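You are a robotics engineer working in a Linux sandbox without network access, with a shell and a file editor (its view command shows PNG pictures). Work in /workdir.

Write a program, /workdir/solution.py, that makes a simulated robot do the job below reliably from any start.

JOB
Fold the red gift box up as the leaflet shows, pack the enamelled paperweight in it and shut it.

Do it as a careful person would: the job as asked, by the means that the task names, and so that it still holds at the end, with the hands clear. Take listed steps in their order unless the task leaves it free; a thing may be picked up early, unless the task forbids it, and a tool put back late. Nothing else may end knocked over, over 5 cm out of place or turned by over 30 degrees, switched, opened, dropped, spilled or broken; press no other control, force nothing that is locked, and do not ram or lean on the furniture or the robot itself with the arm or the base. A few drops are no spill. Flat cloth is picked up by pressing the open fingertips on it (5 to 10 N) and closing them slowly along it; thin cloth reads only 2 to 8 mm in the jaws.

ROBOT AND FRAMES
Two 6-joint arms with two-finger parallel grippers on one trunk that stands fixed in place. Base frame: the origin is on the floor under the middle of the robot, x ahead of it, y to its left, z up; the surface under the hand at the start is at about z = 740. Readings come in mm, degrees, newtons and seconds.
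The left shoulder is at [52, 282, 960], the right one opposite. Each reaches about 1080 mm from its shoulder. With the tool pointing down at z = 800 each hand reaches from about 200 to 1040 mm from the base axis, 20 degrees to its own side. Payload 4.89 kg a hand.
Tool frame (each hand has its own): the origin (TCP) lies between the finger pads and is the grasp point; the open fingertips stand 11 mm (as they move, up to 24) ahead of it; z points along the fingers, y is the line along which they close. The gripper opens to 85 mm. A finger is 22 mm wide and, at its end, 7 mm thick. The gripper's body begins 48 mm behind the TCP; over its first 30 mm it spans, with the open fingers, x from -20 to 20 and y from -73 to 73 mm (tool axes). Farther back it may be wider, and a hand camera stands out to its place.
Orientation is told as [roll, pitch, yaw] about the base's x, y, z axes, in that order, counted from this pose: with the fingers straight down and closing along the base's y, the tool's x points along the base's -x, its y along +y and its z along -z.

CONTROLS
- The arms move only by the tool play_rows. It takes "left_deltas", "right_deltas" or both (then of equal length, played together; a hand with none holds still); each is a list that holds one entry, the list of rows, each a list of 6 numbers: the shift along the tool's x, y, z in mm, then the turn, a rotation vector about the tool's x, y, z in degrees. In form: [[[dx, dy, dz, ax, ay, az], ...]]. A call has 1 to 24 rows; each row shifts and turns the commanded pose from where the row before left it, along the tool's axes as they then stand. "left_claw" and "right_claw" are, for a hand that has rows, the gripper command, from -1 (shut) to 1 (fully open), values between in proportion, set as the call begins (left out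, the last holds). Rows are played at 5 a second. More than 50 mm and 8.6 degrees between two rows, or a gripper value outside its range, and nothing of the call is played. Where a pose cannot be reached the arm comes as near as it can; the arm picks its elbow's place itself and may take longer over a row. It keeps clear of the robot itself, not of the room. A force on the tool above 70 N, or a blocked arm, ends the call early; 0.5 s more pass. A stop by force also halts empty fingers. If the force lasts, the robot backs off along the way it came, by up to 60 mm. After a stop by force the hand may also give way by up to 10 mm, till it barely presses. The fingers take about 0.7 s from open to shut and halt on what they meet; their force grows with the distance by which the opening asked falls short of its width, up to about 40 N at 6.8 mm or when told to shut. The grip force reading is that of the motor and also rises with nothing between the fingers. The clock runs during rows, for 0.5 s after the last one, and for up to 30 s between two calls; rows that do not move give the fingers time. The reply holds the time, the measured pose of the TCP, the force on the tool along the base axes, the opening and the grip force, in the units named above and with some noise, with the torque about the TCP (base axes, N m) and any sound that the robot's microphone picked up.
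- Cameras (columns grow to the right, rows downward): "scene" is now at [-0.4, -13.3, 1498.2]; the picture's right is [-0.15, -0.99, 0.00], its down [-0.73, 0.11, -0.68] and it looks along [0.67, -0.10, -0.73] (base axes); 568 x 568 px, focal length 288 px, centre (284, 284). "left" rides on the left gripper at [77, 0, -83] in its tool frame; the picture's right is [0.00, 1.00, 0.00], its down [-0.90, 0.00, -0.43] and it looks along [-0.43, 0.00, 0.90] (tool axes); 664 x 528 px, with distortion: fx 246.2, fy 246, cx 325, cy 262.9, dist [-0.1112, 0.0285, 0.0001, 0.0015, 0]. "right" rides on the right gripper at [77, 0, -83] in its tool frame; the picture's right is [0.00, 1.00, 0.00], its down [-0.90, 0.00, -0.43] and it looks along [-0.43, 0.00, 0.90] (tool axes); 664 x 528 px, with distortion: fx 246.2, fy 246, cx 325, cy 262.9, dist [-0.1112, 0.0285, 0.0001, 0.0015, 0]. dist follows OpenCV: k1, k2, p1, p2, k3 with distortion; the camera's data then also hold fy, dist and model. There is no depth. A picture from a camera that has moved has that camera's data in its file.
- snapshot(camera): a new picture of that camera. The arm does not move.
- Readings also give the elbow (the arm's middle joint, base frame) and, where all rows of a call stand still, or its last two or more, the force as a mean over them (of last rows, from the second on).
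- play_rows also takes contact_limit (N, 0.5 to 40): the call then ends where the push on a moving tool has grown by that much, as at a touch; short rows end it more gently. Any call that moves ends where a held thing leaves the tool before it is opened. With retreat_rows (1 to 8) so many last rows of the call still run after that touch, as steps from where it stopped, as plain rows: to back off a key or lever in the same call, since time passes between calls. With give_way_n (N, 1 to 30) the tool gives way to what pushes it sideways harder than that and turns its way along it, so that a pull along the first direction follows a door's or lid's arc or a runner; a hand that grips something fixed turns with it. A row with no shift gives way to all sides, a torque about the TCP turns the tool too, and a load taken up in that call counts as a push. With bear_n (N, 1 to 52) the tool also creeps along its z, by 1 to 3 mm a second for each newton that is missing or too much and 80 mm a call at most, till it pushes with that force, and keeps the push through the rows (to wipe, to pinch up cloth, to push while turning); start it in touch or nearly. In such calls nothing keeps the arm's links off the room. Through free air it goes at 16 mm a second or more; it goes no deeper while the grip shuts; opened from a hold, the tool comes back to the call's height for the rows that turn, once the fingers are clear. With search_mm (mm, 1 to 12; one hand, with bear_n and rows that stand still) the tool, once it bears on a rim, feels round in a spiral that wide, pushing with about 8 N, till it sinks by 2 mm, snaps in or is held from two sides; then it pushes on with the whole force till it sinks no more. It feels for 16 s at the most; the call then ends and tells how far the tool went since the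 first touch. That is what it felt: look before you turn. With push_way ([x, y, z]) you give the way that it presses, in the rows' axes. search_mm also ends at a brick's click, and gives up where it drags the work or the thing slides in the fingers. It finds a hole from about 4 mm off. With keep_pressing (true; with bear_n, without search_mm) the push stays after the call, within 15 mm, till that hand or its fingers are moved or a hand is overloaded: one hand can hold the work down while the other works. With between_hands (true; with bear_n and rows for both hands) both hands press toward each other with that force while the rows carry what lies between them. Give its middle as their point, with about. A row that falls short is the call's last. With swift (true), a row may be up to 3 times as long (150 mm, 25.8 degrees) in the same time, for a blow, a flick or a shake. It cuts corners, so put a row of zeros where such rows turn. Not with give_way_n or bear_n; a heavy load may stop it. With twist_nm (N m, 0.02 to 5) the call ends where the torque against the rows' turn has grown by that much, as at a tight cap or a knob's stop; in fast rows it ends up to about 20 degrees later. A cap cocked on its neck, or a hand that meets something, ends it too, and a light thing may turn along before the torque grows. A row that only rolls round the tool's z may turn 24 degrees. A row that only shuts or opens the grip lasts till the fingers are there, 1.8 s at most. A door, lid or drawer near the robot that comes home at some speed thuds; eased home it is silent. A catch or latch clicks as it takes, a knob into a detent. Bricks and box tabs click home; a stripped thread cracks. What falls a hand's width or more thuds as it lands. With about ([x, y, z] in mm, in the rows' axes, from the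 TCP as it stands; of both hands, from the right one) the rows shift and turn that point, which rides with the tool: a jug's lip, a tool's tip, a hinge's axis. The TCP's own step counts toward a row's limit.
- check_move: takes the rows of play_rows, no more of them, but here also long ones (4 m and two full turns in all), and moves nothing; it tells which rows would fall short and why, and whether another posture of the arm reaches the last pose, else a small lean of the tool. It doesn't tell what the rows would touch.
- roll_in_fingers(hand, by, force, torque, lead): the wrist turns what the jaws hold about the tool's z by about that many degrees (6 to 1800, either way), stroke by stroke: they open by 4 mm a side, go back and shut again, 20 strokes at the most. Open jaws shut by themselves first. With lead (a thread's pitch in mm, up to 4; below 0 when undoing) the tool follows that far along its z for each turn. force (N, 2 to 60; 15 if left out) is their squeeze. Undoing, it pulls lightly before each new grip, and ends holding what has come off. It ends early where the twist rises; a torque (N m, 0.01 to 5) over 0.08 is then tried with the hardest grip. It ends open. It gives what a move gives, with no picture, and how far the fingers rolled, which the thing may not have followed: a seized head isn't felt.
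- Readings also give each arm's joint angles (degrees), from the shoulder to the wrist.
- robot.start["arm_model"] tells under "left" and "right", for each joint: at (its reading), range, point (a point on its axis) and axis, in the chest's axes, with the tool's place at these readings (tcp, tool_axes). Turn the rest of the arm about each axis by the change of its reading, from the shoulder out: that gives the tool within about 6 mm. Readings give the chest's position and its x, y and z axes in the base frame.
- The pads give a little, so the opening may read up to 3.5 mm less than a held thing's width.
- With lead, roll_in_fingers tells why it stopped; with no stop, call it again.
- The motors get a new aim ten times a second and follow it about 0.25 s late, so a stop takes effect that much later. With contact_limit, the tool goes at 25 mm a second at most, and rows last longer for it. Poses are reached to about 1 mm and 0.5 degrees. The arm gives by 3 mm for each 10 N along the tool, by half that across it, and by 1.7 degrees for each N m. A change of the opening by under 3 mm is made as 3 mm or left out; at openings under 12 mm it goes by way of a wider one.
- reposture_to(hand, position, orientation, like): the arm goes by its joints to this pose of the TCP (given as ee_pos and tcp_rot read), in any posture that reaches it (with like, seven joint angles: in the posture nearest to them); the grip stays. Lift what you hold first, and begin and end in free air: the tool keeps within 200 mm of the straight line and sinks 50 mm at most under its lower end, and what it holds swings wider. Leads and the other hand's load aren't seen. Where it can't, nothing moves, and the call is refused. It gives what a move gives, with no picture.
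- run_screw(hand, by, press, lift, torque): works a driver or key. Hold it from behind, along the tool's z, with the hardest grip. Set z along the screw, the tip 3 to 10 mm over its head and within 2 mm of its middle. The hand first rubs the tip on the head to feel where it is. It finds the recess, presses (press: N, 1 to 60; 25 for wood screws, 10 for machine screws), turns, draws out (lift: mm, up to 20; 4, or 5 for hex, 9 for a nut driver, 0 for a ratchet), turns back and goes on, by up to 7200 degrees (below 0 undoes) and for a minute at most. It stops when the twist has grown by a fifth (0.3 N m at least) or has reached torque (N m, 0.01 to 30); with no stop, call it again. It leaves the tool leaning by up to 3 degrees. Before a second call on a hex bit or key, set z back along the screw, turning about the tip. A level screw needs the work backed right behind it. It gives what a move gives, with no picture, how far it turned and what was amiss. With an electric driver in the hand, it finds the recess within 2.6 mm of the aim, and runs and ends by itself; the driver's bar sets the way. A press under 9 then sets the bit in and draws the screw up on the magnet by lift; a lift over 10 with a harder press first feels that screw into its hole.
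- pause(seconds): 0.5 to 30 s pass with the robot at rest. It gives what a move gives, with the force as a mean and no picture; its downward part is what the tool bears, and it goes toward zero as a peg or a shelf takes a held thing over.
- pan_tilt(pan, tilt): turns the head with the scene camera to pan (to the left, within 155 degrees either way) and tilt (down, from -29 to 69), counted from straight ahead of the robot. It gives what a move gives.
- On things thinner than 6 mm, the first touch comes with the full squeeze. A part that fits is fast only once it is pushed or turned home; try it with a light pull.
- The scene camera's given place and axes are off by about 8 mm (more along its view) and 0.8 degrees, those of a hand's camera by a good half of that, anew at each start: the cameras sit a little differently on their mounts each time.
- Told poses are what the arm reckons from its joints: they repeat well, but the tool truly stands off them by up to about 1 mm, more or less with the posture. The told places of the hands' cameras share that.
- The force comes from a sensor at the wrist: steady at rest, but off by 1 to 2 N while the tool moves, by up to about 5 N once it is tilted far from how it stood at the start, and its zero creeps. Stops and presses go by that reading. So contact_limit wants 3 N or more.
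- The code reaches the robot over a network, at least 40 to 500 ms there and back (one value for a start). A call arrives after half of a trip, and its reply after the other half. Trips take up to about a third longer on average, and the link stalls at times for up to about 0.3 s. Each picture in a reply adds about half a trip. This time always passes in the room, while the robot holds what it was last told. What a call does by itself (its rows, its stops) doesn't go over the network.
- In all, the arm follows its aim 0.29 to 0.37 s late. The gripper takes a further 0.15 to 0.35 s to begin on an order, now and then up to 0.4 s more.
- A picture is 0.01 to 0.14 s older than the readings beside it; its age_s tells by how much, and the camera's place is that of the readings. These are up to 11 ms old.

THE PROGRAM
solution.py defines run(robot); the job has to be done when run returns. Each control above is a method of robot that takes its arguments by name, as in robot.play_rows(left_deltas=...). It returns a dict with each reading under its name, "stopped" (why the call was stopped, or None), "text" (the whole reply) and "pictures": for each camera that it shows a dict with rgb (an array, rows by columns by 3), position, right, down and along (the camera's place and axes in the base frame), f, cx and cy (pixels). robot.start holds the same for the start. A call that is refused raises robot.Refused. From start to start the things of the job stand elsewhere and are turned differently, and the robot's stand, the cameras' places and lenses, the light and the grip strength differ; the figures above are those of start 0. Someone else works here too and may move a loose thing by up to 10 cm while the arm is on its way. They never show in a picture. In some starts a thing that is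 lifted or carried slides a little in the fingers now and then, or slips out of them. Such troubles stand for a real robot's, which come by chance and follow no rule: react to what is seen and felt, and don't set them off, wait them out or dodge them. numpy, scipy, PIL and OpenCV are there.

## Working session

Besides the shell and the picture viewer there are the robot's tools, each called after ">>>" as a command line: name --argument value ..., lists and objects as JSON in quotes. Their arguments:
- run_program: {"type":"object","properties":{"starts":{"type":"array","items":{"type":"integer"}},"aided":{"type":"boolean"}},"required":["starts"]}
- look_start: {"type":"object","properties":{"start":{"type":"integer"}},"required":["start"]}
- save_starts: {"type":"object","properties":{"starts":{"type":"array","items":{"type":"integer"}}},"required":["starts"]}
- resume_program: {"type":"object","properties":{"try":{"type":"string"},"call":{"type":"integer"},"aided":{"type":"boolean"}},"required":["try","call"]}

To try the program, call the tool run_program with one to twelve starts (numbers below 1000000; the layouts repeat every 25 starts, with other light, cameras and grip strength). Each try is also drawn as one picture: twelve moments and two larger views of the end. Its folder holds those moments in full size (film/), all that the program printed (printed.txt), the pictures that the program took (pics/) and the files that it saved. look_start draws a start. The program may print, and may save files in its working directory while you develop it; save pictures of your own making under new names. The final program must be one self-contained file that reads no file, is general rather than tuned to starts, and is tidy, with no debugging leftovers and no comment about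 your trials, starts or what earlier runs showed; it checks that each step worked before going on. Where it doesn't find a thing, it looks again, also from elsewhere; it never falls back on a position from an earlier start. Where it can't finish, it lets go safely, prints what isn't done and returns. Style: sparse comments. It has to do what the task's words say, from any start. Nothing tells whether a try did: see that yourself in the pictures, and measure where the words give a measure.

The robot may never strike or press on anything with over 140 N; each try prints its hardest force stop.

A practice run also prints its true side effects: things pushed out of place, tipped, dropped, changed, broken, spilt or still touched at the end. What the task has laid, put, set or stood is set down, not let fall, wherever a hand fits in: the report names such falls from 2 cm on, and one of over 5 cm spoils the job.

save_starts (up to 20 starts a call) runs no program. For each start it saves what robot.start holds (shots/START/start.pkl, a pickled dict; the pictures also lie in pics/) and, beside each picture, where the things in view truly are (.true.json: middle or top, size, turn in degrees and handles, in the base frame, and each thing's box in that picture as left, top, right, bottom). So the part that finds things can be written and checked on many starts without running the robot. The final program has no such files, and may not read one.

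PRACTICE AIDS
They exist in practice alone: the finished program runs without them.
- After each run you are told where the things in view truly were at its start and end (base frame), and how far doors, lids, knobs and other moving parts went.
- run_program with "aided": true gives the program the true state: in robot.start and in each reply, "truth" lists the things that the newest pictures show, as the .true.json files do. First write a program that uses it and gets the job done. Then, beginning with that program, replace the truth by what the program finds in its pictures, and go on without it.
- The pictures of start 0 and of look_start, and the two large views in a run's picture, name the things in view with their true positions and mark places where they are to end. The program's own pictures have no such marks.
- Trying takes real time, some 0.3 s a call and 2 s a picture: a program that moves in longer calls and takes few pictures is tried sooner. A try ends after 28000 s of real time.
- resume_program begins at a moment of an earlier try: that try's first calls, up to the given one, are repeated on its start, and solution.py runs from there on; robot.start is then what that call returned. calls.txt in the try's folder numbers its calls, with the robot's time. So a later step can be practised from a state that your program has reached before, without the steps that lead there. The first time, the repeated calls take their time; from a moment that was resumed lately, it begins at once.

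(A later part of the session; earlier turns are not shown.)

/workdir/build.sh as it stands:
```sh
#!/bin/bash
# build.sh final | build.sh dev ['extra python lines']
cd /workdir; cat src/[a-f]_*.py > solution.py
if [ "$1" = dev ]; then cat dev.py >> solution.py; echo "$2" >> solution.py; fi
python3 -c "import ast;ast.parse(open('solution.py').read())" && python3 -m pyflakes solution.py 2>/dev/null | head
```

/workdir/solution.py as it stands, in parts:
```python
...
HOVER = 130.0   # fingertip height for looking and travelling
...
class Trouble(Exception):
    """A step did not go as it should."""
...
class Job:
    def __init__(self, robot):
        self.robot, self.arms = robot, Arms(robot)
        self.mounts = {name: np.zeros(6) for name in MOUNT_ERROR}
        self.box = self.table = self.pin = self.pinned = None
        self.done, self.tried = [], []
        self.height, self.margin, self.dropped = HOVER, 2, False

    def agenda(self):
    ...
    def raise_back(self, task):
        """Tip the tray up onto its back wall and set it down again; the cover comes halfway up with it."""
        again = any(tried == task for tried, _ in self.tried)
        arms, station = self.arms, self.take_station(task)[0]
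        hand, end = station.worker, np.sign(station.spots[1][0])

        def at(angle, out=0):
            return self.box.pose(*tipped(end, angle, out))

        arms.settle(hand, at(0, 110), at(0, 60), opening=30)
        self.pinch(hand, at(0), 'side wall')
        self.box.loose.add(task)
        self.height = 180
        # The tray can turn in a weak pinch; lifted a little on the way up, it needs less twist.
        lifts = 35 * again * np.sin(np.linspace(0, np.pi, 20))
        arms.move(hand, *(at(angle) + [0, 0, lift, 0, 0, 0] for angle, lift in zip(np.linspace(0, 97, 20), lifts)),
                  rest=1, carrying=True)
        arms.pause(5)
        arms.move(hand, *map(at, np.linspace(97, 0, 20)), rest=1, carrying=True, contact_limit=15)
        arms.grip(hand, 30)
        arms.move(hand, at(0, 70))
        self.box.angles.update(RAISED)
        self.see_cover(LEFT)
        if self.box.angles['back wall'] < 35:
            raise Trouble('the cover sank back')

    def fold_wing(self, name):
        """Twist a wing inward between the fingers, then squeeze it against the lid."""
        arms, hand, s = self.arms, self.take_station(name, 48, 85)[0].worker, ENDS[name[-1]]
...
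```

View /workdir/tmp/b.png

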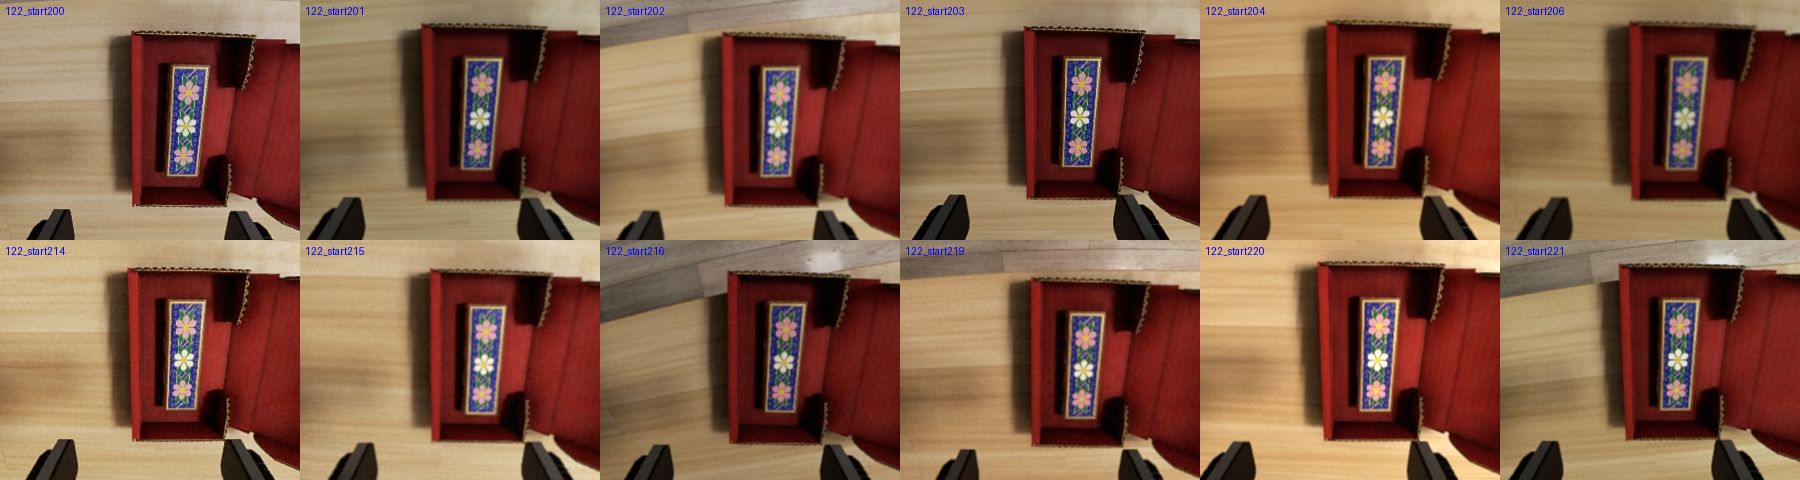

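```bash
cd /workdir && python3 - <<'EOF'
import sys; sys.path.insert(0,'tmp'); from ed import *
sub(F,"""        again = any(tried == task for tried, _ in self.tried)
""","")
sub(F,"""        self.height, self.margin, self.dropped = HOVER, 2, False
""","""        self.height, self.margin, self.tipping_lift, self.dropped = HOVER, 2, 0, False
""")
sub(F,"""        # The tray can turn in a weak pinch; lifted a little on the way up, it needs less twist.
        lifts = 35 * again * np.sin(np.linspace(0, np.pi, 20))
""","""        lifts = self.tipping_lift * np.sin(np.linspace(0, np.pi, 20))
""")
sub(F,"""        if self.box.angles['back wall'] < 35:
            raise Trouble('the cover sank back')
""","""        if self.box.angles['back wall'] < 35:
            # The tray can turn in a weak pinch; lifted a little on the way up, it needs less twist.
            self.tipping_lift = 35
            raise Trouble('the cover did not stay up')
""")
EOF
./build.sh final; grep -c "truth\|pickle" solution.py; diff old/solution_117.py solution.py; grep -n "#" solution.py | grep -v "# ---" | cut -c1-150
```

```text
0
856c856
<         self.height, self.margin, self.dropped = HOVER, 2, False
---
>         self.height, self.margin, self.tipping_lift, self.dropped = HOVER, 2, 0, False
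1311c1311,1313
<         arms.move(hand, *map(at, np.linspace(0, 97, 20)), rest=1, carrying=True)
---
>         lifts = self.tipping_lift * np.sin(np.linspace(0, np.pi, 20))
>         arms.move(hand, *(at(angle) + [0, 0, lift, 0, 0, 0] for angle, lift in zip(np.linspace(0, 97, 20), lifts)),
>                   rest=1, carrying=True)
1319c1321,1323
<             raise Trouble('the cover sank back')
---
>             # The tray can turn in a weak pinch; lifted a little on the way up, it needs less twist.
>             self.tipping_lift = 35
>             raise Trouble('the cover did not stay up')
14:TIP = 24.0      # shut fingertips ahead of the TCP
15:CARD = 2.7      # thickness of the card
16:HOVER = 130.0   # fingertip height for looking and travelling
18:BEAM = 185.0    # the robot's own frame reaches this far ahead
19:ASIDE = 370.0   # the hands park this far from the robot's middle
20:WALL = -420.0   # a wrist farther right than this may bring its forearm against the wall
172:    FACES = {'upright': (34, 22), 'upside down': (44, 22), 'on edge': (22, 42)}  # width and height of what shows
184:RED = 0.27      # redness that parts the card from the table
212:        # 1 on card, -1 on what is plainly not card, 0 on dark things such as the grippers
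352:    # The leaflet's red drawings can mislead the overlap, so the expected angles are tried as well.
444:    # The robot's joint caps are blue too, but much paler.
485:    # A wing's edge runs out from its hinge, so its direction tells more than its place.
650:                # Card that springs off an open finger is reported like a dropped thing.
1129:        # A panel that juts far over the table's edge droops.
1214:        # Halfway the finger slides upward, which lifts the ear's corner over the slots in the base.
1269:            # A slight lift keeps the tabs from jamming on the base before they reach their slots.
1321:            # The tray can turn in a weak pinch; lifted a little on the way up, it needs less twist.
1474:        # One that has rolled off the front wall stands with its enamel away from it.
1503:            # The finger rises as it pushes, or the paperweight would slide instead of tipping.
1567:        # From behind, the cover hides most of the tray, so the holding hand's view counts as much.
1590:            # A lid that is only just ajar shows best from behind.
```

>>> run_program --starts '[131,202]'

```text
start 131: the program ran to its end; ended at 948 s after 511 calls; force stops 0; side effects: none; picture: runs/123_start131/film.png
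truly, at the start (base frame, mm): red gift box middle [777.0, 45.0, 741.0], turned 8.0 degrees; enamelled paperweight middle [778.0, -185.0, 751.0], turned 49.0 degrees; red gift box inside top [776.0, 47.0, 743.0], turned 8.0 degrees; red gift box left lid wing middle [653.0, 182.0, 741.0], turned to 0.0 degrees (shut 90.0, open 0.0); red gift box lid middle [755.0, 195.0, 741.0], turned to -0.0 degrees (shut 90.0, open 0.0); red gift box lid flap middle [745.0, 262.0, 741.0], turned to 0.0 degrees (shut 90.0, open 0.0); red gift box left back ear middle [654.0, 105.0, 741.0], turned to 0.0 degrees (shut 90.0, open 0.0); red gift box back wall middle [765.0, 122.0, 741.0], turned to -0.0 degrees (shut 90.0, open 0.0); red gift box right lid wing middle [856.0, 212.0, 741.0], turned to 0.0 degrees (shut 90.0, open 0.0); red gift box left side middle [665.0, 29.0, 741.0], turned to 0.0 degrees (shut 90.0, open 0.0); red gift box left front ear middle [676.0, -51.0, 741.0], turned to -0.0 degrees (shut 90.0, open 0.0); red gift box right back ear middle [877.0, 138.0, 741.0], turned to 0.0 degrees (shut 90.0, open 0.0); red gift box inner wall middle [795.0, -81.0, 741.0], turned to -0.0 degrees (shut 90.0, open 0.0); red gift box wall top middle [791.0, -57.0, 741.0], turned to -0.0 degrees (shut 90.0, open 0.0); red gift box front wall middle [788.0, -33.0, 741.0], turned to -0.0 degrees (shut 90.0, open 0.0); red gift box right side middle [889.0, 61.0, 741.0], turned to 0.0 degrees (shut 90.0, open 0.0)
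truly, at the end (base frame, mm): 
truly, parts that move: red gift box left lid wing turns from 90 (shut) to 0 (open) degrees: 0 at the start, -1 to 160.9 on the way, 92.2 at the end; red gift box lid turns from 90 (shut) to 0 (open) degrees: -0 at the start, -4.1 to 92.3 on the way, 92.3 at the end; red gift box lid flap turns from 90 (shut) to 0 (open) degrees: 0 at the start, -8.5 to 109.7 on the way, 87.1 at the end; red gift box left back ear turns from 90 (shut) to 0 (open) degrees: 0 at the start, -32 to 156 on the way, 89.3 at the end; red gift box back wall turns from 90 (shut) to 0 (open) degrees: -0 at the start, -0.1 to 91.4 on the way, 87 at the end; red gift box right lid wing turns from 90 (shut) to 0 (open) degrees: 0 at the start, 0 to 153.1 on the way, 87.4 at the end; red gift box left side turns from 90 (shut) to 0 (open) degrees: 0 at the start, 0 to 147.4 on the way, 89.9 at the end; red gift box left front ear turns from 90 (shut) to 0 (open) degrees: -0 at the start, -32 to 155.3 on the way, 89.5 at the end
back wall: the cover did not stay up
pack: the paperweight slipped out

start 202: the program ran to its end; ended at 930 s after 522 calls; force stops 0; side effects: none; picture: runs/123_start202/film.png
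truly, at the start (base frame, mm): red gift box middle [793.0, 82.0, 741.0], turned -27.0 degrees; enamelled paperweight middle [833.0, -206.0, 751.0], turned 18.0 degrees; red gift box inside top [794.0, 83.0, 743.0], turned -27.0 degrees; red gift box left back ear middle [727.0, 202.0, 741.0], turned to 0.0 degrees (shut 90.0, open 0.0); red gift box left lid wing middle [770.0, 265.0, 741.0], turned to 0.0 degrees (shut 90.0, open 0.0); red gift box left side middle [692.0, 132.0, 741.0], turned to 0.0 degrees (shut 90.0, open 0.0); red gift box lid middle [861.0, 217.0, 741.0], turned to -0.0 degrees (shut 90.0, open 0.0); red gift box back wall middle [828.0, 152.0, 741.0], turned to -0.0 degrees (shut 90.0, open 0.0); red gift box left front ear middle [656.0, 60.0, 741.0], turned to -0.0 degrees (shut 90.0, open 0.0); red gift box lid flap middle [891.0, 278.0, 741.0], turned to 0.0 degrees (shut 90.0, open 0.0); red gift box inner wall middle [736.0, -33.0, 741.0], turned to -0.0 degrees (shut 90.0, open 0.0); red gift box front wall middle [758.0, 12.0, 741.0], turned to -0.0 degrees (shut 90.0, open 0.0); red gift box wall top middle [747.0, -11.0, 741.0], turned to -0.0 degrees (shut 90.0, open 0.0); red gift box right lid wing middle [953.0, 173.0, 741.0], turned to 0.0 degrees (shut 90.0, open 0.0); red gift box right back ear middle [929.0, 100.0, 741.0], turned to 0.0 degrees (shut 90.0, open 0.0); red gift box right side middle [894.0, 31.0, 741.0], turned to 0.0 degrees (shut 90.0, open 0.0)
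truly, at the end (base frame, mm): red gift box left lid wing middle [612.0, 90.0, 769.0], turned to 92.2 degrees (shut 90.0, open 0.0); red gift box left side middle [606.0, 86.0, 763.0], turned to 89.5 degrees (shut 90.0, open 0.0)
truly, parts that move: red gift box left back ear turns from 90 (shut) to 0 (open) degrees: 0 at the start, -31.1 to 156.1 on the way, 89.3 at the end; red gift box left lid wing turns from 90 (shut) to 0 (open) degrees: 0 at the start, -0.1 to 162.4 on the way, 92.2 at the end; red gift box left side turns from 90 (shut) to 0 (open) degrees: 0 at the start, 0 to 147.2 on the way, 89.5 at the end; red gift box lid turns from 90 (shut) to 0 (open) degrees: -0 at the start, -2.2 to 93.1 on the way, 93.1 at the end; red gift box back wall turns from 90 (shut) to 0 (open) degrees: -0 at the start, -0.1 to 90.7 on the way, 87 at the end; red gift box left front ear turns from 90 (shut) to 0 (open) degrees: -0 at the start, -31.1 to 158.4 on the way, 89.5 at the end; red gift box lid flap turns from 90 (shut) to 0 (open) degrees: 0 at the start, -3 to 117.6 on the way, 86.4 at the end; red gift box inner wall turns from 90 (shut) to 0 (open) degrees: -0 at the start, -0 to 108.6 on the way, 96.1 at the end
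pack: stopped in row 7 (right hand): the held thing left the tool; the commanded pose is now the measured one
pack: stopped in row 7 (right hand): the held thing left the tool; the commanded pose is now the measured one
```

```bash
cd /workdir && cat > tmp/packseq.py <<'EOF'
import sys,glob
from PIL import Image,ImageDraw
ds=sys.argv[2:]; n=int(sys.argv[1]); W,H=249,198; rows=(n+7)//8; o=Image.new('RGB',(W*8,H*rows*len(ds)))
for r,d in enumerate(ds):
    fs=sorted(glob.glob(f'runs/{d}/pics/*_right.png'))[-n:]
    for i,f in enumerate(fs):
        im=Image.open(f).convert('RGB').crop((100,60,564,430)).resize((W,H)); ImageDraw.Draw(im).text((4,4),d[4:]+' '+f.split('/')[-1],fill=(0,0,255))
        o.paste(im,(W*(i%8),H*(rows*r+i//8)))
o.save('tmp/a.png')
EOF
python3 tmp/packseq.py 24 123_start131 123_start202
```

```text
(no output)
```

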